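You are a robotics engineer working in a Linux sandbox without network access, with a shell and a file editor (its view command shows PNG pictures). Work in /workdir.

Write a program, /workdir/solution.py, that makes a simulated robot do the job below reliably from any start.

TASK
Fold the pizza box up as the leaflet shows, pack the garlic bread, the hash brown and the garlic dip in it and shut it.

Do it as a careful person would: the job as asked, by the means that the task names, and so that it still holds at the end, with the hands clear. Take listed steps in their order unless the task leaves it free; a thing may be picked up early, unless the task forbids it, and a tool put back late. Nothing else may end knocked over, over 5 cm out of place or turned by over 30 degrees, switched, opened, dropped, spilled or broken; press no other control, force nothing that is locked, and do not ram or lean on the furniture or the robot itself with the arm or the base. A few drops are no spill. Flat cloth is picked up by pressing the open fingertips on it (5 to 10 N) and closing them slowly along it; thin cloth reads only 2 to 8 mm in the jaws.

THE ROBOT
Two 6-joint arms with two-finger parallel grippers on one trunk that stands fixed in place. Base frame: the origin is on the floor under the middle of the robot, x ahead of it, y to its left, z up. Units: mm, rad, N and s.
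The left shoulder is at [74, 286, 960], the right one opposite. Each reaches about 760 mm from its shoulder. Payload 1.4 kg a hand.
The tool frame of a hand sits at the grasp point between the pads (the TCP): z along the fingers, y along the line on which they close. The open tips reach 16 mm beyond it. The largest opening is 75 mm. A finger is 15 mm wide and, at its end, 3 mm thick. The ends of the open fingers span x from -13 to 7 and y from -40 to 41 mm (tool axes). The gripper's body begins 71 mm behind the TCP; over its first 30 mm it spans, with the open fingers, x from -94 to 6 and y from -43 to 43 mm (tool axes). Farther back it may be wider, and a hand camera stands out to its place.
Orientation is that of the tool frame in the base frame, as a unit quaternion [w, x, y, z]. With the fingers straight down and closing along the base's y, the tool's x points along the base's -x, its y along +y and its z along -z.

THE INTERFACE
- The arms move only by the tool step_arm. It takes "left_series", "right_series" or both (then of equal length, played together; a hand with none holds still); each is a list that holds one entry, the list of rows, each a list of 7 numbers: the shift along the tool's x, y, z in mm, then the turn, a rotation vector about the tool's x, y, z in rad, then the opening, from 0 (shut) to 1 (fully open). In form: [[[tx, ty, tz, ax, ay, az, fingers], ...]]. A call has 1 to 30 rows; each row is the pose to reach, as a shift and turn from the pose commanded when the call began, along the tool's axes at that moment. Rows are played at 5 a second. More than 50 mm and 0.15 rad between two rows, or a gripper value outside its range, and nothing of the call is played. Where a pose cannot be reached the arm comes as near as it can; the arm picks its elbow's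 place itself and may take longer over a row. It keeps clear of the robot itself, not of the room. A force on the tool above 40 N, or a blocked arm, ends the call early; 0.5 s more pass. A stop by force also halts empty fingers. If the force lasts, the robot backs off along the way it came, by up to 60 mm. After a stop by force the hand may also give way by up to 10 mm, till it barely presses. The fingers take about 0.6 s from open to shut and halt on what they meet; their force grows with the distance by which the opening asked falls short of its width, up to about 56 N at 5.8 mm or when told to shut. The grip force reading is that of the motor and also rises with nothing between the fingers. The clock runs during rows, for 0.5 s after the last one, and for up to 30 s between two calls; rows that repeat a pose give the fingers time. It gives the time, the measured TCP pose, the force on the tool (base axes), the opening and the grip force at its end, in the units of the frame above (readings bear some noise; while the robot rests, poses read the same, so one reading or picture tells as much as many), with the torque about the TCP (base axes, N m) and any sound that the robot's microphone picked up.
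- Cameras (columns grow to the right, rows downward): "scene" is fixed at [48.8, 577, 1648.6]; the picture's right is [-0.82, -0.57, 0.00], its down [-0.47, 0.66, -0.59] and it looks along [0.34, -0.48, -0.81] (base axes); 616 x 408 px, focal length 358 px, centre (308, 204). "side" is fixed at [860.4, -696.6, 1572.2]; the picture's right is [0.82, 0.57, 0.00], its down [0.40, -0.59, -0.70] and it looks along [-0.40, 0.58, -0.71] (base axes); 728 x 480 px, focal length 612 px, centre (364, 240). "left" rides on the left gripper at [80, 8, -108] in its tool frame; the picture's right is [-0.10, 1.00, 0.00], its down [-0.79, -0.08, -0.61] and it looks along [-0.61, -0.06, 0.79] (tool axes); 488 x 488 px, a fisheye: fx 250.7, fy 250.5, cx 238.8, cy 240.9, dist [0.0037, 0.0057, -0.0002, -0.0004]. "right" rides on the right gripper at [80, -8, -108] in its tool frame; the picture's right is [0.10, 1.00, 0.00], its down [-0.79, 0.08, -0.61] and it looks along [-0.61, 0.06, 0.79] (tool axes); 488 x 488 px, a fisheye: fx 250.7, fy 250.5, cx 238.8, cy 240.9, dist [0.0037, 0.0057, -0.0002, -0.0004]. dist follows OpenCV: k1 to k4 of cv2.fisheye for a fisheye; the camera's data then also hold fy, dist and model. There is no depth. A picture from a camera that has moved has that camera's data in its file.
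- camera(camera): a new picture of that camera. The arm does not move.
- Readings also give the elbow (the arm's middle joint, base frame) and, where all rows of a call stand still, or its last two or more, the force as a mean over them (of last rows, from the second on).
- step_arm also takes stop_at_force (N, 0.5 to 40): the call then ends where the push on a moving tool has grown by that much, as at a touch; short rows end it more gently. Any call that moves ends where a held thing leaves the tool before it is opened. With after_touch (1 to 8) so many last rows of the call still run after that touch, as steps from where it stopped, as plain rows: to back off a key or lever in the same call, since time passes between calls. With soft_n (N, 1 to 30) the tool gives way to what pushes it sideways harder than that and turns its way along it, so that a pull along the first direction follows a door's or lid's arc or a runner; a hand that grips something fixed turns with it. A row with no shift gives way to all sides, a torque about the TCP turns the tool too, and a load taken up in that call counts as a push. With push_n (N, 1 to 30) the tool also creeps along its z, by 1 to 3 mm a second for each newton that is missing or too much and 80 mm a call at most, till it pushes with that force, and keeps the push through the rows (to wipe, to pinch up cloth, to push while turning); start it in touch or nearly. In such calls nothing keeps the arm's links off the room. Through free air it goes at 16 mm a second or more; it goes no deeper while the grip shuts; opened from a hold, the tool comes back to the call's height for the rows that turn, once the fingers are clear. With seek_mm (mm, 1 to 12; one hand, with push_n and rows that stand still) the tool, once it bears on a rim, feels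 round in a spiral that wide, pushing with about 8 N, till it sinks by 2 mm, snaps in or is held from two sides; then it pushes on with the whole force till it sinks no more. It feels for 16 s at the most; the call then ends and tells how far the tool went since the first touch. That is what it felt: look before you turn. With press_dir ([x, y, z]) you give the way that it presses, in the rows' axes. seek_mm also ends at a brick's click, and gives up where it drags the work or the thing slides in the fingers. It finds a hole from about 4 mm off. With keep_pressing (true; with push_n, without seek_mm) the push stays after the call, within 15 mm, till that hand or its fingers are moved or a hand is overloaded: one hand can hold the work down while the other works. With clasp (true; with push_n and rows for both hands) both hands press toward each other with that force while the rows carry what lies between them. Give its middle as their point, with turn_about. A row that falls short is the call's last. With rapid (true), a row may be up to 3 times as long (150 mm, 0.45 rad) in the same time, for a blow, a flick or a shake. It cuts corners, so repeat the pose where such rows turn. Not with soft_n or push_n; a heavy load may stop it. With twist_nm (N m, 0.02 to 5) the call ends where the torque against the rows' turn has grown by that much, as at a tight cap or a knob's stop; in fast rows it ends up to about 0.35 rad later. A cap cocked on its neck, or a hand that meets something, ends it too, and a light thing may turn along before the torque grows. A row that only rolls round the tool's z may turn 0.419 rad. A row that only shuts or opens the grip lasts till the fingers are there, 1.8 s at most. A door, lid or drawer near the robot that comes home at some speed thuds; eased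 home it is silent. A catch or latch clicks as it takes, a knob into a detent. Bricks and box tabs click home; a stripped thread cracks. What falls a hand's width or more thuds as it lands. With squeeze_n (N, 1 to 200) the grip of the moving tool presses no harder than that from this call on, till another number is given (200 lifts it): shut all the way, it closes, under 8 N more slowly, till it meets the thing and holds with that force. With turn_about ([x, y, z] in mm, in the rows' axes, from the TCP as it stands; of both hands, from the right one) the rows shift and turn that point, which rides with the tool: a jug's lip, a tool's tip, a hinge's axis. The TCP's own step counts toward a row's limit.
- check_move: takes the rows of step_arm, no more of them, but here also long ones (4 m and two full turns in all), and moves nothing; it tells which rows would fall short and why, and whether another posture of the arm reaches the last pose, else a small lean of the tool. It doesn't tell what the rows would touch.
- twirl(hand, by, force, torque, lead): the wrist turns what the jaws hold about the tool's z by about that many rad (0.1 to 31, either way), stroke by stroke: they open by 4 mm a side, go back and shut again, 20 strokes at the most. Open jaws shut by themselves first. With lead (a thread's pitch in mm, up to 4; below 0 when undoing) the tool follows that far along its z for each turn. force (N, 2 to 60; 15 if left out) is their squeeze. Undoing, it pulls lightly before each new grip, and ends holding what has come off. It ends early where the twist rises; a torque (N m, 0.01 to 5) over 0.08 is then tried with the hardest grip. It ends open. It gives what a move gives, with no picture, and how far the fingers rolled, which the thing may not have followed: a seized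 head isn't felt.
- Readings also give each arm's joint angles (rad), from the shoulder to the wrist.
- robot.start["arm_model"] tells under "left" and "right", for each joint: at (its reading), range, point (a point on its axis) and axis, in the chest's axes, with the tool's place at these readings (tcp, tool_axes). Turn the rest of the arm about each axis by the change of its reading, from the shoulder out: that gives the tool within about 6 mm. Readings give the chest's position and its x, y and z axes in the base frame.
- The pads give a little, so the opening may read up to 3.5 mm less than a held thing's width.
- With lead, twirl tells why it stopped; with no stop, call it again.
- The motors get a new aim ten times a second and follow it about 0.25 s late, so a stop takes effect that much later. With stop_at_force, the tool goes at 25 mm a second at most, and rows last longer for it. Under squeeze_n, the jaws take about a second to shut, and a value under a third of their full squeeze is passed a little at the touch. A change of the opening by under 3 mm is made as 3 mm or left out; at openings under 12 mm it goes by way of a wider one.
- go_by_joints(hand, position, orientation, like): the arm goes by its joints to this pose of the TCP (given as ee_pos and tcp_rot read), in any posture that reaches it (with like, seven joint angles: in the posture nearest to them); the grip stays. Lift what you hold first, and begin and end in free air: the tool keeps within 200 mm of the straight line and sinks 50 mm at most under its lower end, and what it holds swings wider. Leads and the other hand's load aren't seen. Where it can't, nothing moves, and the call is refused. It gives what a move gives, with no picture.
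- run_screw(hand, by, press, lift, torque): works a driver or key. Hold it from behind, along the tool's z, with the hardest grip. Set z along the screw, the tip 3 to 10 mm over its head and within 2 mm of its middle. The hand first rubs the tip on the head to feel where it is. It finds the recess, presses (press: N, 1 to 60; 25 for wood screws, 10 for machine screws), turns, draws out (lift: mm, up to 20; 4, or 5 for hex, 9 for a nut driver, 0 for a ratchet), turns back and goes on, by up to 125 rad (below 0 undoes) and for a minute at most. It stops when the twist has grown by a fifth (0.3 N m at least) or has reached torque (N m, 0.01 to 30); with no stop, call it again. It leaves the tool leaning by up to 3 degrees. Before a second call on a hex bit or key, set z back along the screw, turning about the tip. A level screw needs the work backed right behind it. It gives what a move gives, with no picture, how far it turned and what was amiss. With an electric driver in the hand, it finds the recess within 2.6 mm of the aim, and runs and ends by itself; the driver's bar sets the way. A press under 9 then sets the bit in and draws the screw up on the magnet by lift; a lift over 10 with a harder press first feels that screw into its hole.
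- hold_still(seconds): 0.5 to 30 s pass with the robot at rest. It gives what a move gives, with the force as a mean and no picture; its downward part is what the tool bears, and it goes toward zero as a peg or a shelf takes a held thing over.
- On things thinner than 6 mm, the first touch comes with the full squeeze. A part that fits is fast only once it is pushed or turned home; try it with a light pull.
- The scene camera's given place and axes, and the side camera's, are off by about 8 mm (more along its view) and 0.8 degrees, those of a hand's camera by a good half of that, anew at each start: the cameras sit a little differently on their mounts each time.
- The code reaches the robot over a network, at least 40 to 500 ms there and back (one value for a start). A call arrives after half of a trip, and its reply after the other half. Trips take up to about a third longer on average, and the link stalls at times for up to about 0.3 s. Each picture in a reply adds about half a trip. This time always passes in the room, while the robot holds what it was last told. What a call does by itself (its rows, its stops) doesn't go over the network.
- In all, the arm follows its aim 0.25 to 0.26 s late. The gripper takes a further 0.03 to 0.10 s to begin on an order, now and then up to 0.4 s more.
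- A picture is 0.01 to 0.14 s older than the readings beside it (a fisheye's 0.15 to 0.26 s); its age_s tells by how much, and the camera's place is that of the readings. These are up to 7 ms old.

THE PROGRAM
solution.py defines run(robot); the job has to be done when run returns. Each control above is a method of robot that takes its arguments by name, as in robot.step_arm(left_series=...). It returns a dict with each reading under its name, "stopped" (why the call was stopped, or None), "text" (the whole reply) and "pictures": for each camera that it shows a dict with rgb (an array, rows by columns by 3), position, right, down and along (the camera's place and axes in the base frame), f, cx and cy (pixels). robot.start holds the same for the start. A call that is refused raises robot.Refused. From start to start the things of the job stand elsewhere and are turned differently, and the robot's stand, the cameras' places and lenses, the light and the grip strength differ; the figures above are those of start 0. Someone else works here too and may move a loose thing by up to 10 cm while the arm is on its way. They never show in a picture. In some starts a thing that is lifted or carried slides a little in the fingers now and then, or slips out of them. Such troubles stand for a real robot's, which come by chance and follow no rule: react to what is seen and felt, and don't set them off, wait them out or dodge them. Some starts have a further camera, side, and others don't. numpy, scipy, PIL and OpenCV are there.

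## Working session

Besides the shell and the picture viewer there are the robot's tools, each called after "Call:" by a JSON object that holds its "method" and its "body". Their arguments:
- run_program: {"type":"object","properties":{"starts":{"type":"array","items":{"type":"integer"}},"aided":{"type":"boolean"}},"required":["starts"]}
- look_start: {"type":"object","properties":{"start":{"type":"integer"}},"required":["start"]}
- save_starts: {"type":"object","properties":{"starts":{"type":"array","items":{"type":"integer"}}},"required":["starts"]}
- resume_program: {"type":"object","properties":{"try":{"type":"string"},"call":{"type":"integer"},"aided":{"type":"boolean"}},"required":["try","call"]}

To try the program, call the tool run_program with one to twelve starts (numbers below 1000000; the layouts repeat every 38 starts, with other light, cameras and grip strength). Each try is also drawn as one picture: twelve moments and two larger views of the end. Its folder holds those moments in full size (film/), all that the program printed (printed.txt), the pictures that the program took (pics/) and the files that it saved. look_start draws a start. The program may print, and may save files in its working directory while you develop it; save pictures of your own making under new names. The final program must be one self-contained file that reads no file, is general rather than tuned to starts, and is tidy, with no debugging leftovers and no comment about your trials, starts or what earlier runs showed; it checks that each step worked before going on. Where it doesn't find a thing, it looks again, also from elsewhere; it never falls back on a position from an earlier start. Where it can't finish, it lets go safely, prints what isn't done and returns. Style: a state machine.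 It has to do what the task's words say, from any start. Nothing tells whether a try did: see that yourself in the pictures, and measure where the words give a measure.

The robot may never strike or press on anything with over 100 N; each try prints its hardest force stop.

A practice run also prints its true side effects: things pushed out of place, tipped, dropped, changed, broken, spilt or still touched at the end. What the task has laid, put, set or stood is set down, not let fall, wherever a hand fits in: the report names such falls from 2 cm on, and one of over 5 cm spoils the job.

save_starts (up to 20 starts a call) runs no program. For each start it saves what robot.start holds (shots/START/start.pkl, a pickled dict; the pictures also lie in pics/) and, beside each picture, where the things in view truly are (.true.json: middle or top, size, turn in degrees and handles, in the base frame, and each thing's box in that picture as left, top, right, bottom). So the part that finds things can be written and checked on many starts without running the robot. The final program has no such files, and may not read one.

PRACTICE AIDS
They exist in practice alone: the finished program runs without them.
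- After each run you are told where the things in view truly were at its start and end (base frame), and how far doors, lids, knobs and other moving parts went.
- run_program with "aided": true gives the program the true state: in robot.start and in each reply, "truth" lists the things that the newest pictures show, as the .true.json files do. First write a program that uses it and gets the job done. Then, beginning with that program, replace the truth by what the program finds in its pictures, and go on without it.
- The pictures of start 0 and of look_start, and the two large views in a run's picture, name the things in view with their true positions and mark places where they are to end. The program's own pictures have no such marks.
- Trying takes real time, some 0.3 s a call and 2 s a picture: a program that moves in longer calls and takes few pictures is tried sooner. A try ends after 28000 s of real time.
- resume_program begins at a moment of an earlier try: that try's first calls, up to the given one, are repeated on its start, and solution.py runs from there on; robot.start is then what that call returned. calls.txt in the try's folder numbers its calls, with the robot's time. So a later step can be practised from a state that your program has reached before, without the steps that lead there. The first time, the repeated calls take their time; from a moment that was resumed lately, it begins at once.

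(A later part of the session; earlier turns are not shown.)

```bash
cd /workdir; ls; ls dev src; wc -l src/*.py dev/x_*.py dev/rig.py dev/lib.py
```

```text
dev
pics
runs
shots
solution.py
src
start0
view
dev:
armdata.pkl
base.py
calls.py
camutil.py
e1.py
e10.py
e11.py
e12.py
e13.py
e14.py
e15.py
e16.py
e17.py
e18.py
e19.py
e2.py
e20.py
e21.py
e22.py
e23.py
e24.py
e25.py
e26.py
e27.py
e28.py
e29.py
e3.py
e30.py
e31.py
e32.py
e4.py
e5.py
e6.py
e7.py
e8.py
e9.py
fake.py
fake2.py
fing.py
fitarm.py
fitarm2.py
fitarm3.py
fitarm4.py
fric.py
last
layouts.pkl
lib.py
lidreach.py
meet.py
mk
mont.py
reach.py
rig.py
stiff.py
survey.py
survey2.py
survey3.py
t1.py
t2.py
t3.py
t4.py
t5.py
t6.py
up.py
x_common.py
x_new.py

src:
a_geometry.py
b_box.py
c_vision.py
d_arm.py
e_belief.py
f_robot.py
g_space.py
h_moves.py
   87 src/a_geometry.py
  130 src/b_box.py
  234 src/c_vision.py
  158 src/d_arm.py
  108 src/e_belief.py
  115 src/f_robot.py
   54 src/g_space.py
  128 src/h_moves.py
   23 dev/x_common.py
  220 dev/x_new.py
   62 dev/rig.py
   24 dev/lib.py
 1343 total
```

```bash
cd /workdir; cat dev/x_new.py
```

```text
def ear_lift(B,name,flip,top=42):
    """stops of the stroke that lifts a flat ear"""
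    J=Jaws(B,name,0,flip); J.corner=J.corner-4*SIGNS[name[-1]]*B[:3,0]
    L=(162.7 if 'front' in name else 158.3)-EAR_V
    return J,L
def do_ear_lift(b,spy,h,name,flip,top=42,squeeze=8,press=15):
    J,L=ear_lift(b.belief.box(),name,flip); travel(b,h,J.stop(0,10,75,60).tool); sync(b,spy,h); J,L=ear_lift(b.belief.box(),name,flip)
    inset=WIDEST-6-L; w=inset+L-1; st=J.stop
    b.trace(h,[st(-3.5,inset,w+7,9,opening=OPEN),st(-3.5,inset,w+7,5),st(-3.5,inset,w+7,0,2,rows=2),st(-3.5,inset,w,0,2,opening=w*JAW,rows=2),st(-3.5,inset,w,0,press,rows=2),st(-3.5,inset,w,0,press,opening=0,rows=3)],squeeze_n=squeeze)
    pass
    def between(r):
        a=math.asin(min(1,(inset*sind(r)+2)/L)); return inset*cosd(r)+L*math.cos(a)
    b.trace(h,[st(r,inset,between(r),0,press) for r in [0,4,8,*np.linspace(14,top,5)]]+[st(top,inset,between(top),0,press)],squeeze_n=squeeze)
    print(' bent %.0f'%spy.folds()[name],end='')
    b.trace(h,[st(top,inset,WIDEST,3,0,opening=OPEN,rows=2),st(top*.7,inset+5,WIDEST,12),st(0,inset+10,WIDEST,50)])
    sync(b,spy,h); print(' ->',spy.show(name))
def edge_tool(B,name,ear,side,flip):
    sg=SIGNS[name[-1]]; way=-1 if 'front' in name else 1
    flat=at_tip([sg*126.5,way*(EAR_V+33*cosd(ear)),5.5],tool_axes(-Z,flip*Y))
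    return B@panel_poses({'side'+name[-1]:side})['side'+name[-1]]@flat
def edge_stops(B,name,a,s,flip,top,via,end):
    up=np.linspace(s,top,1+math.ceil((top-s)/6))[1:]; st=[Stop(edge_tool(blend(B,via,(k+1)/len(up)),name,a,r,flip),push=-5*Z) for k,r in enumerate(up)]
    back=[Stop(edge_tool(blend(via,end,(k+1)/6),name,a,r,flip)) for k,r in enumerate(np.linspace(top,top*.59,7)[1:])]; T=back[-1].tool
    return st,back+[Stop(T),Stop(T,66),Stop(backed(T,20)),Stop(raised(backed(T,40),30))]
def do_edge_turn(b,spy,h,name,flip,top,via,end):
    side='side'+name[-1]; a=spy.folds()[name]; s=spy.folds()[side]
    T=lambda r:edge_tool(b.belief.box(),name,a,r,flip)
    travel(b,h,backed(T(s),60),66); sync(b,spy,h)
    b.trace(h,[Stop(backed(T(s),15)),Stop(T(s),rows=2),Stop(T(s),0)],squeeze_n=45)
    print(' edge w%.1f'%b.width(h),end='')
    st,back=edge_stops(b.belief.box(),name,a,s,flip,top,via,end)
    b.trace(h,st+st[-1:]*2); wait(b,5); print(' bent',spy.show(name,side),'w%.1f'%b.width(h),end='')
    b.trace(h,back)
    sync(b,spy,h); print(' ->',spy.show(name,side))
def side_tool(B,side,angle,v,flip,s=14,lean=0):
    sg=SIGNS[side[-1]]; return pinch_tool(B,{side:angle},side,(sg*(SIDE_U+s),v),(-sg*cosd(lean),-sind(lean)),flip)
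def wait(b,s): b.reply=b.robot.hold_still(seconds=s)
class Hold:
    """a panel pinched by its faces, its crease lying at `level`"""
    def __init__(s,b,h,axis,level=TABLE+CARD/2):
        s.b,s.h=b,h; T=s.T=b.tool(h); s.axis=unit(np.cross(Z,T[:3,1])); s.axis*=np.sign(s.axis@axis)
        up=unit(np.cross(s.axis,T[:3,1])); up*=np.sign(up[2]); tip=apply(T,TIP); s.depth=(tip[2]-level)/up[2]
        s.pivot=tip-up*s.depth; s.angle=math.degrees(math.atan2(up[2],up@np.cross(Z,s.axis)))
    def slid(s,way): s.T=pose(way)@s.T; s.pivot=s.pivot+way
    def tool(s,a): return about(s.pivot,turn(s.axis,a-s.angle))@s.T
    def arc(s,a0,a1,press=0): return [Stop(s.tool(a),push=-press*Z) for a in np.linspace(a0,a1,1+math.ceil(abs(a1-a0)/7.5))[1:]]
def entry_tool(B,side,now,first,v,flip,width=56,length=WALL):
    """the open hand, leaning to `first`, round a panel that stands at `now`: the outer fingertip just over the table"""
    T=side_tool(B,side,first,v,flip,0); out=B[:3,:3]@np.cross(Z,PANELS[side].axis); n=T[:3,1]*np.sign(T[:3,1]@out)
    far=length*sind(first-now)+CARD/2+6; s=max(10,((far+2)*cosd(first)+2)/sind(first))
    return pose(n*(far-finger_offset(width))-s*T[:3,2])@T
def level(x,y,yaw): return pose([x,y,TABLE],turn(Z,yaw))
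def turn_stops(tool,B,first,top,via,end,loose):
    def moved(A,C,k): return blend(A,C,min(1,k))@inverse(B)
    up=np.linspace(first,top,1+math.ceil((top-first)/7))[1:]; st=[Stop(moved(B,via,1.25*(k+1)/len(up))@tool(a),push=-2*Z) for k,a in enumerate(up)]
    down=np.linspace(top,loose,8)[1:]; back=[Stop(moved(via,end,(k+1)/7)@tool(a)) for k,a in enumerate(down)]
    return st,back+[Stop(back[-1].tool),Stop(back[-1].tool,56),Stop(backed(back[-1].tool,65))]
def do_side_turn(b,spy,h,side,v,flip,first,top,via,end,loose):
    now=spy.folds()[side]; T=lambda:entry_tool(b.belief.box(),side,now,first,v,flip); ears=['front ear'+side[-1],'back ear'+side[-1]]
    travel(b,h,backed(T(),55),56); sync(b,spy,h); B=b.belief.box()
    b.trace(h,[Stop(backed(T(),15)),Stop(T(),rows=2),Stop(T(),30,rows=2),Stop(T(),0)],squeeze_n=14); print(' w%.0f'%b.width(h),spy.show(side),end='')
    G=side_tool(B,side,first,v,flip,35); b.trace(h,[Stop(G,rows=3),Stop(G,rows=2)],squeeze_n=25); print(' w%.0f'%b.width(h),spy.show(side),end=''); b.trace(h,[Stop(G,rows=3)],squeeze_n=200)
    H=Hold(b,h,B[:3,:3]@PANELS[side].axis)
    print(' pinch w%.1f a%.0f s%.0f'%(b.width(h),H.angle,H.depth),end='')
    st,back=turn_stops(H.tool,B,H.angle,top,via,end,loose)
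    b.trace(h,st+st[-1:]*2); wait(b,12 if side=='side+' else 6); print(' bent',spy.show(side),end='')
    b.trace(h,back); b.belief.reset('box',[*end[:2,3],heading(end)],np.diag([100,100,4.]))
    sync(b,spy,h); print(' ->',spy.show(side,*ears))
def flatten_stops(B,name,along,flip,length,angles,press,inset=None):
    J=Jaws(B,name,along,flip); inset=length+9; out=[]
    for a in angles:
        face=lambda s:np.array([s*cosd(a)+1.5*sind(a)+inset,s*sind(a)-1.5*cosd(a)-1.5])
        o=face(length-12); roll=math.degrees(math.atan2(o[1],o[0]))*np.interp(a,[75,105],[0.1,1]); n=np.array([cosd(roll),sind(roll)])
        gap=min(WIDEST,max(o@n,face(length)@n)); out.append(J.stop(roll,inset,gap,0,press,opening=gap*JAW))
    return out
def lagged(stops):
    ws=[s.opening for s in stops]; last=Stop(stops[-1].tool,ws[-1],stops[-1].push,stops[-1].tip)
    for s,w in zip(stops[1:],ws): s.opening=w
    return stops+[last]
def do_flatten(b,spy,h,name,length=WALL,top=168,alongs=(0,),without=()):
    B=b.belief.box(); A=[75,85,92,99,106,114,122,130,138,146,154,161,top]
    s,(f,al)=best(b,h,[(f,al) for f in(1,-1) for al in alongs],lambda f,al:[(o.tool,o.opening) for o in flatten_stops(B,name,al,f,length,[75,110,135,top],0)],[name,*without]); print('flatten',name,f,al,'%.0f'%s,end='')
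    T=lambda:flatten_stops(b.belief.box(),name,al,f,length,[75],0)[0].tool
    travel(b,h,raised(T(),62),OPEN); sync(b,spy,h); B=b.belief.box(); st=lagged(flatten_stops(B,name,al,f,length,A,20))
    b.trace(h,[Stop(raised(T(),8),pace=30),Stop(T(),push=-8*Z)]+st[:1]+st+st[-1:]*9,squeeze_n=200); print(' flat',spy.show(name,*without),'w%.1f g%.0f'%(b.width(h),b.reply[h+'_gripper_force']),b.load(h)[:3],end='')
    st=lagged(flatten_stops(B,name,al,f,length,A[::-2],14))
    b.trace(h,st+[Stop(raised(T(),62))]); sync(b,spy,h); print(' ->',spy.show(name,*without))
def do_drag(b,spy,h,goal,spot=(0,0)):
    G=pose([*goal[:2],TABLE],turn(Z,goal[2]))
    for k in range(3):
        B=b.belief.box(); M=G@inverse(B); way=G[:3,3]-B[:3,3]
        if np.linalg.norm(way)<12 and abs(heading(M))<4: break
        at=apply(B,[*spot,CARD]); out=unit((at+way/2-b.chains[h].points[0])*[1,1,0]); T=at_tip(at,turn(Z,-heading(M)/2)@tool_axes(-Z,-out))
        travel(b,h,raised(T,50),OPEN); F=-10*Z+3.5*unit(way)*min(1,np.linalg.norm(way)/10)
        b.trace(h,[Stop(raised(T,8)),Stop(T,push=-10*Z,rows=2),Stop(M@T,push=F,pace=20,rows=3),Stop(M@T,push=F,rows=2),Stop(M@T,push=-8*Z),Stop(raised(M@T,80))])
        sync(b,spy,h); print(' drag',spy.show('x'))
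def best(b,h,options,poses,without):
    C=cloud(b,without); sc=[(rate(b,h,*zip(*poses(*o)),C),o) for o in options]
    if max(sc)[0]<3 and globals().get('WHY'): print('\n  why',max(sc)[1],[(round(b.chains[h].slack([t])[0]*100),round(clearance(t,w,C))) for t,w in poses(*max(sc)[1])])
    return max(sc)
def lift_ear(b,spy,h,end):
    name='front ear'+end
    for k in range(3):
        B=b.belief.box()
        if spy.folds()[name]>12: return
        def p1(f): J,L=ear_lift(B,name,f); return [(J.stop(r,10,70).tool,70) for r in(0,20,44)]
        s,(f,)=best(b,h,[(1,),(-1,)],p1,[name]); print(name,f,'%.0f'%s,end=''); do_ear_lift(b,spy,h,name,f)
def start_side(b,spy,h,end):
    side='side'+end; name='front ear'+end; B=b.belief.box()
    via,goal={'+':(level(385,300,0),level(330,300,0)),'-':(level(335,330,0),level(380,310,0))}[end]
    for top in range(64,40,-3):
        s,(f,)=best(b,h,[(1,),(-1,)],lambda f:[(edge_tool(B,name,20,0,f),44)]+[(o.tool,44) for o in sum(edge_stops(B,name,20,0,f,top,via,goal),[])],[name,side,'back ear'+end,'side+','side-','front ear+','front ear-'])
        if s>3: break
    print('edge',f,top,'%.0f'%s,end=''); do_edge_turn(b,spy,h,name,f,top,via,goal); spy.mark('edge'+end)
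def fold_side(b,spy,h,end):
    side='side'+end; name='front ear'+end; B=b.belief.box(); a=spy.folds()[side]
    if a<20: raise Failed('edge')
    via,goal,loose={'+':(level(415,330,0),level(420,300,0),100),'-':(level(360,300,0),level(380,255,-4),80)}[end]
    for first,top in sorted([(a+m,t) for m in(32,36,40,44,48) for t in((153,151,148) if end=='+' else (136,132))],key=lambda o:o[0]/4-o[1]):
        s,(f,)=best(b,h,[(1,),(-1,)],lambda f:[(backed(entry_tool(B,side,a,first,-70,f),55),56),(entry_tool(B,side,a,first,-70,f),56)]+[(o.tool,3) for o in sum(turn_stops(lambda r:side_tool(B,side,r,-70,f,36),B,first,top,via,goal,loose),[])],[side,name,'back ear'+end,'side+','front ear+','back ear+','side-','front ear-','back ear-'])
        if s>2: break
    print('turn',f,'%.0f'%first,top,'%.0f'%s,end=''); do_side_turn(b,spy,h,side,-70,f,first,top,via,goal,loose); spy.mark(side)
PARK={'left':pose([250,480,960],tool_axes(-Z,-X)),'right':pose([250,-400,960],tool_axes(-Z,-X))}
def park(b,h): travel(b,h,PARK[h])
def wall_tool(B,folds,side,v,flip,s=22):
    return side_tool(B,side,np.clip(folds[side],84,90),v,flip,s)
def grab_wall(b,spy,h,side,v,goals=()):
    B=b.belief.box(); F=spy.folds()
    s,(f,)=best(b,h,[(1,),(-1,)],lambda f:[(wall_tool(G,F,side,v,f),30) for G in (B,*goals)]+[(backed(wall_tool(G,F,side,v,f),60),36) for G in (B,*goals)],[side]); print('grab',side,f,'%.0f'%s,end='')
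    travel(b,h,backed(wall_tool(B,F,side,v,f),60),36); sync(b,spy,h); T=wall_tool(b.belief.box(),F,side,v,f)
    b.trace(h,[Stop(T,pace=25),Stop(T),Stop(T,0)],squeeze_n=30); print(' w%.1f'%b.width(h),end='')
    return inverse(b.belief.box())@T
def do_carry(b,spy,h,side,v,goal):
    G=pose([*goal[:2],TABLE],turn(Z,goal[2])); K=grab_wall(b,spy,h,side,v,[G]); B=b.belief.box()
    b.trace(h,[Stop(raised(B@K,4)),Stop(raised(G@K,4),pace=25),Stop(G@K,rows=2),Stop(G@K,36),Stop(backed(G@K,60))]); sync(b,spy,h); print(' carried',spy.show(side))
def calibrate_right(b,spy):
    h='right'; B=b.belief.box(); foot=b.chains[h].points[0]; b.belief.folds.update(spy.folds())
    for k,(p,roll,tilt,lean) in enumerate((((0,-190,150),0,25,0),((-40,-170,130),60,20,15),((-40,-170,130),-60,20,-15),((-30,-120,110),0,45,0))):
        p=apply(B,p); out=unit((p-foot)*[1,1,0]); R=tool_axes(turn(np.cross(out,Z),tilt)@turn(out,lean)@-Z,turn(Z,roll)@-out)
        if b.chains[h].slack([at_tip(p,R)])[0]<0.02: print('skip',h,k); continue
        b.trace(h,[Stop(at_tip(p,R),swing=True),Stop(at_tip(p,R))])
        if k==0: b.belief.reset(h,*fit_mount(b.picture(h),b.mounts[h]))
        dev_look(b,h,say=False)
def front_tool(B,angle,u,flip,s): return pinch_tool(B,{'front':angle},'front',(u,FRONT_V-s),(0,1),flip)
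def do_front_up(b,spy,top=84):
    K=grab_wall(b,spy,'left','side-',45); B=b.belief.box(); u=-45; e=18; h='right'
    L=lambda r:about(apply(B,[WING_EDGE_U,0,0]),turn(B[:3,1],r))@B
    s,(f,)=best(b,h,[(1,),(-1,)],lambda f:[(front_tool(L(17),e,u,f,38),60),(backed(front_tool(L(17),e,u,f,38),85),60)]+[(front_tool(B,a,u,f,38),10) for a in(40,60,top)]+[(backed(front_tool(B,50,u,f,38),90),36)],['front','top','inner','front ear-']); print(' front',f,'%.0f'%s)
    T=front_tool(L(17),e,u,f,38); E=pose(L(17)[:3,2]*-12)@T
    travel(b,h,raised(backed(E,80),40),66)
    b.trace('left',[Stop(L(r)@K) for r in(3,6,9,12,15,17,17)]); b.picture(h); print(' lifted',spy.show('front','side-'))
    b.trace(h,[Stop(backed(E,80)),Stop(backed(E,6),pace=20),Stop(backed(E,6))]); b.picture(h); print(' under',spy.show('front','top','inner'),b.load(h)[:3])
    b.trace(h,[Stop(blend(E,T,.5),45),Stop(T,22),Stop(T,12),Stop(T,0)],squeeze_n=200); print(' w%.1f'%b.width(h),spy.show('front','top','inner'),b.load(h)[:3])
    b.trace('left',[Stop(L(17)@K,36),Stop(backed(L(17)@K,60)),Stop(pose([0,80,40])@backed(L(17)@K,60))])
    st=[Stop(front_tool(L(r),a,u,f,38)) for r,a in((14,22),(10,27),(6,32),(3,37),(0,42))]+[Stop(front_tool(B,a,u,f,38),push=-3*Z) for a in np.linspace(42,top,7)[1:]]
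    b.trace(h,st+st[-1:]*15); print(' bent',spy.show(),b.load(h))
    rest=KEEPS_HELD*top; G=front_tool(B,rest,u,f,38)
    b.trace(h,[Stop(front_tool(B,a,u,f,38)) for a in np.linspace(top,rest,6)[1:]]+[Stop(G,36),Stop(backed(G,90))]); sync(b,spy,h); print(' ->',spy.show())
def inner_tool(B,front,bend,flip,u=0): return pinch_tool(B,{'front':front,'top':bend},'top',(u,TOP_V-1.5),(0,1),flip)
def do_hook(b,spy,h='right',low=14,top=96,u=-45,goal=(362,185,-14)):
    B=b.belief.box(); F=spy.folds(); f0=F['front']; G=level(*goal); tool=lambda B,fr,a,f:inner_tool(B,fr,a,f,u)
    s,(f,)=best(b,h,[(1,),(-1,)],lambda f:[(backed(tool(B,f0,0,f),60),30),(tool(G,low,60,f),3),(tool(G,low,top,f),3),(backed(tool(G,26,54,f),60),30)],['front','top','inner','front ear+','front ear-']); print('hook',f,'%.0f'%s,end='')
    travel(b,h,backed(tool(B,f0,0,f),62),30); sync(b,spy,h); B=b.belief.box(); T=tool(B,f0,0,f)
    b.trace(h,[Stop(T,pace=25),Stop(T,rows=2),Stop(T,0,rows=2)],squeeze_n=25); print(' w%.1f'%b.width(h),spy.show('front','top','inner'))
    st=[Stop(tool(blend(B,G,k),f0+(low-f0)*min(1,1.3*k),top*k,f),push=-2*Z) for k in np.linspace(0,1,14)[1:]]
    b.trace(h,st+st[-1:]*2); wait(b,5); print(' bent',spy.show('front','top','inner'),'w%.1f'%b.width(h),b.load(h))
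    rest=.55*top; st=[Stop(tool(G,np.interp(a,[rest,top],[(f0+low)/2,low]),a,f)) for a in np.linspace(top,rest,7)[1:]]; T=st[-1].tool
    b.trace(h,st+[Stop(T,30),Stop(backed(T,65))]); b.belief.reset('box',goal,np.diag([100,100,4.])); sync(b,spy,h); print(' ->',spy.show('front','top','inner'))
def do_pin(b,spy,h,spot,press=22,lean=25):
    B=b.belief.box(); opts=[(tool_axes(turn(B[:3,0],-lean)@-Z,turn(Z,a)@B[:3,1]),) for a in(0,180,90,-90)]
    s,(R,)=best(b,h,opts[:2],lambda R:[(at_tip(apply(B,[*spot,CARD+3]),R),OPEN)],['back','lid']); print('pin %.0f'%s,end='')
    T=at_tip(apply(B,[*spot,CARD]),R); travel(b,h,raised(T,60),OPEN)
    b.trace(h,[Stop(raised(T,10)),Stop(T,rows=2),Stop(T,push=-press*Z,rows=3)]); print(b.load(h)[:3]); return T
def straddle(B,flip,u,lean,v,z,w,push=0,down=0,**k):
    R=tool_axes(B[:3,:3]@[0,sind(lean),-cosd(lean)],flip*B[:3,0]); tip=TIP-np.sign(R[:,1]@B[:3,1])*Y*finger_offset(w)
    return Stop(at_tip(apply(B,[u,v,z]),R,tip),w,push=push*B[:3,1]-down*Z,tip=tip,**k)
def across_wall(B,flip,u,v,z,gap,down=0,**k):
    """vertical hand, the inner fingertip's pad at (v, z), the other pad `gap` farther out"""
    R=tool_axes(-Z,flip*B[:3,0]); tip=TIP+np.sign(R[:,1]@B[:3,1])*Y*gap/2
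    return Stop(at_tip(apply(B,[u,v,z]),R,tip),gap*JAW,push=-down*Z,tip=tip,**k)
def hold_side(b,spy,h='left',side='side-',v=72,lean=20,press=8):
    B=b.belief.box(); a=spy.folds()[side]; T=lambda r,f:side_tool(b.belief.box(),side,r,f[1],f[0],24,f[2])
    s,(f,)=best(b,h,[((f,v,l),) for f in(1,-1) for v in(72,55) for l in(20,0)],lambda f:[(T(a,f),30),(T(91,f),3),(backed(T(a,f),60),36)],[side]); print('hold',f,'%.0f'%s,end='')
    travel(b,h,backed(T(a,f),60),36); sync(b,spy,h); mid=apply(B,[-SIDE_U,20,0]); P=T(91,f)
    b.trace(h,[Stop(T(a,f),pace=25),Stop(T(a,f)),Stop(T(a,f),0),Stop(P,rows=3),Stop(P,push=-press*Z,rows=3)],squeeze_n=200); print(' w%.1f'%b.width(h),spy.show('side-','side+'),b.load(h)); return P
def roller(B,flip,u,lean,front,top,inner,along,w,force,**k):
    """the upper fingertip on the outside of the inner wall, `along` mm from its crease"""
    P=B@panel_poses({'front':front,'top':top,'inner':inner})['inner']; R=tool_axes(B[:3,:3]@[0,sind(lean),-cosd(lean)],flip*B[:3,0]); tip=TIP+np.sign(R[:,1]@B[:3,1])*Y*finger_offset(w)
    return Stop(at_tip(apply(P,[u,INNER_V-along,0]),R,tip),w,push=force*P[:3,2],tip=tip,**k)
def do_roll(b,spy,h='right',u=-15):
    P=hold_side(b,spy); spy.mark('held'); B=b.belief.box(); F=spy.folds(); f0=F['front']; t0=F['top']+F['inner']; say=lambda n:print(' '+n,spy.show('front','top','inner','side+','front ear+'),'w%.1f'%b.width(h),b.load(h)[:3])
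    first=lambda f:roller(b.belief.box(),f,u,50,f0,t0,0,28,58,0).tool
    s,(f,)=best(b,h,[(1,),(-1,)],lambda f:[(backed(first(f),40),58),(first(f),58),(roller(B,f,u,0,90,90,90,33,10,0).tool,10),(raised(roller(B,f,u,0,90,90,90,33,10,0).tool,50),40)],['front','top','inner','front ear+','front ear-']); print('roll',f,'%.0f'%s)
    travel(b,h,backed(first(f),40),58); sync(b,spy,h); B=b.belief.box(); R=lambda *a,**k:roller(B,f,u,*a,**k)
    b.trace(h,[Stop(first(f),pace=25)]+[R(50-10*k,f0+(90-f0)*k,t0+(88-t0)*k**2,0,28+5*k,58-5*k,1+3*k) for k in np.linspace(0,1,9)[1:]]+[R(40,90,88,0,33,53,4)],gripping=False,squeeze_n=200); b.picture(h); say('up')
    b.trace(h,[R(l,90,90,a,33,w,p) for l,a,w,p in((34,8,48,8),(28,17,44,11),(22,27,39,11),(16,37,35,10),(10,47,30,9),(5,57,25,8),(0,65,20,7),(0,65,20,7))],gripping=False); b.picture(h); say('down')
    T=R(0,90,90,90,33,9.4,0).tool
    b.trace(h,[Stop(T,14,push=-3*Z),Stop(T,0,push=-3*Z,rows=5)],gripping=False); b.picture(h); say('shut'); spy.mark('shut')
    b.trace(h,[Stop(T,24,rows=2)],gripping=False); say('open')
    W=pose(25*B[:3,1])@T; b.trace(h,[Stop(W,OPEN,rows=2),Stop(raised(W,55))],gripping=False); b.trace('left',[Stop(P,rows=2),Stop(P,36),Stop(backed(P,70))]); sync(b,spy,h); say('->')
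def ear(b,spy,name,peak=150,h='left',press=8):
    sg=SIGNS[name[-1]]; way=-1 if 'front' in name else 1; side='side'+name[-1]; now=spy.folds()[name]; s0=spy.folds()[side]
    s0=np.clip(s0,84,92)
    def tool(a,f,B,s=88): return pinch_tool(B,{side:s,name:a},name,(sg*128,way*(EAR_V+45)),(-sg,0),f)
    true=now; now=max(now,8)
    def entry(f,B): return at_tip(apply(tool(true,f,B,spy.folds()[side]),TIP),tool(now,f,B,s0)[:3,:3])
    C=cloud(b,[name,side]); B=b.belief.box()
    def score(c): return rate(b,h,[backed(entry(c[0],B),60),entry(c[0],B)]+[tool(a,c[0],B) for a in np.linspace(now,c[1],6)],[40,40]+[5]*6,C)
    for top in (peak,peak-6,peak-12,132,120,100):
        c=max([(f,top) for f in(1,-1)],key=score)
        if score(c)>3: break
    print(name,c,'%.0f'%score(c),end=''); f=c[0]
    travel(b,h,backed(entry(f,B),60),40); sync(b,spy); B=b.belief.box(); mid=apply(B,[sg*SIDE_U,-way*10,0])
    def pressed(a,**k): T=tool(a,f,B); return Stop(T,push=-press*Z,tip=apply(inverse(T),mid),**k)
    b.trace(h,[Stop(entry(f,B),pace=25),Stop(entry(f,B)),Stop(tool(now,f,B,s0),rows=2),Stop(tool(now,f,B,s0),0),pressed(now,rows=2)],squeeze_n=200); pass
    st=[pressed(a) for a in np.linspace(now,top,1+math.ceil((top-now)/7.8))[1:]]
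    b.trace(h,st+st[-1:]); wait(b,8 if 'front' in name else 4); print(' bent %.0f'%spy.folds()[name],end='')
    rest=KEEPS_HELD*top
    b.trace(h,[pressed(a) for a in np.linspace(top,rest,1+math.ceil((top-rest)/7.8))[1:]]+[Stop(tool(rest,f,B,s0)),Stop(tool(rest,f,B,s0),35),Stop(backed(tool(rest,f,B,s0),60))])
    sync(b,spy); print(' ->',spy.show(name,side))
```

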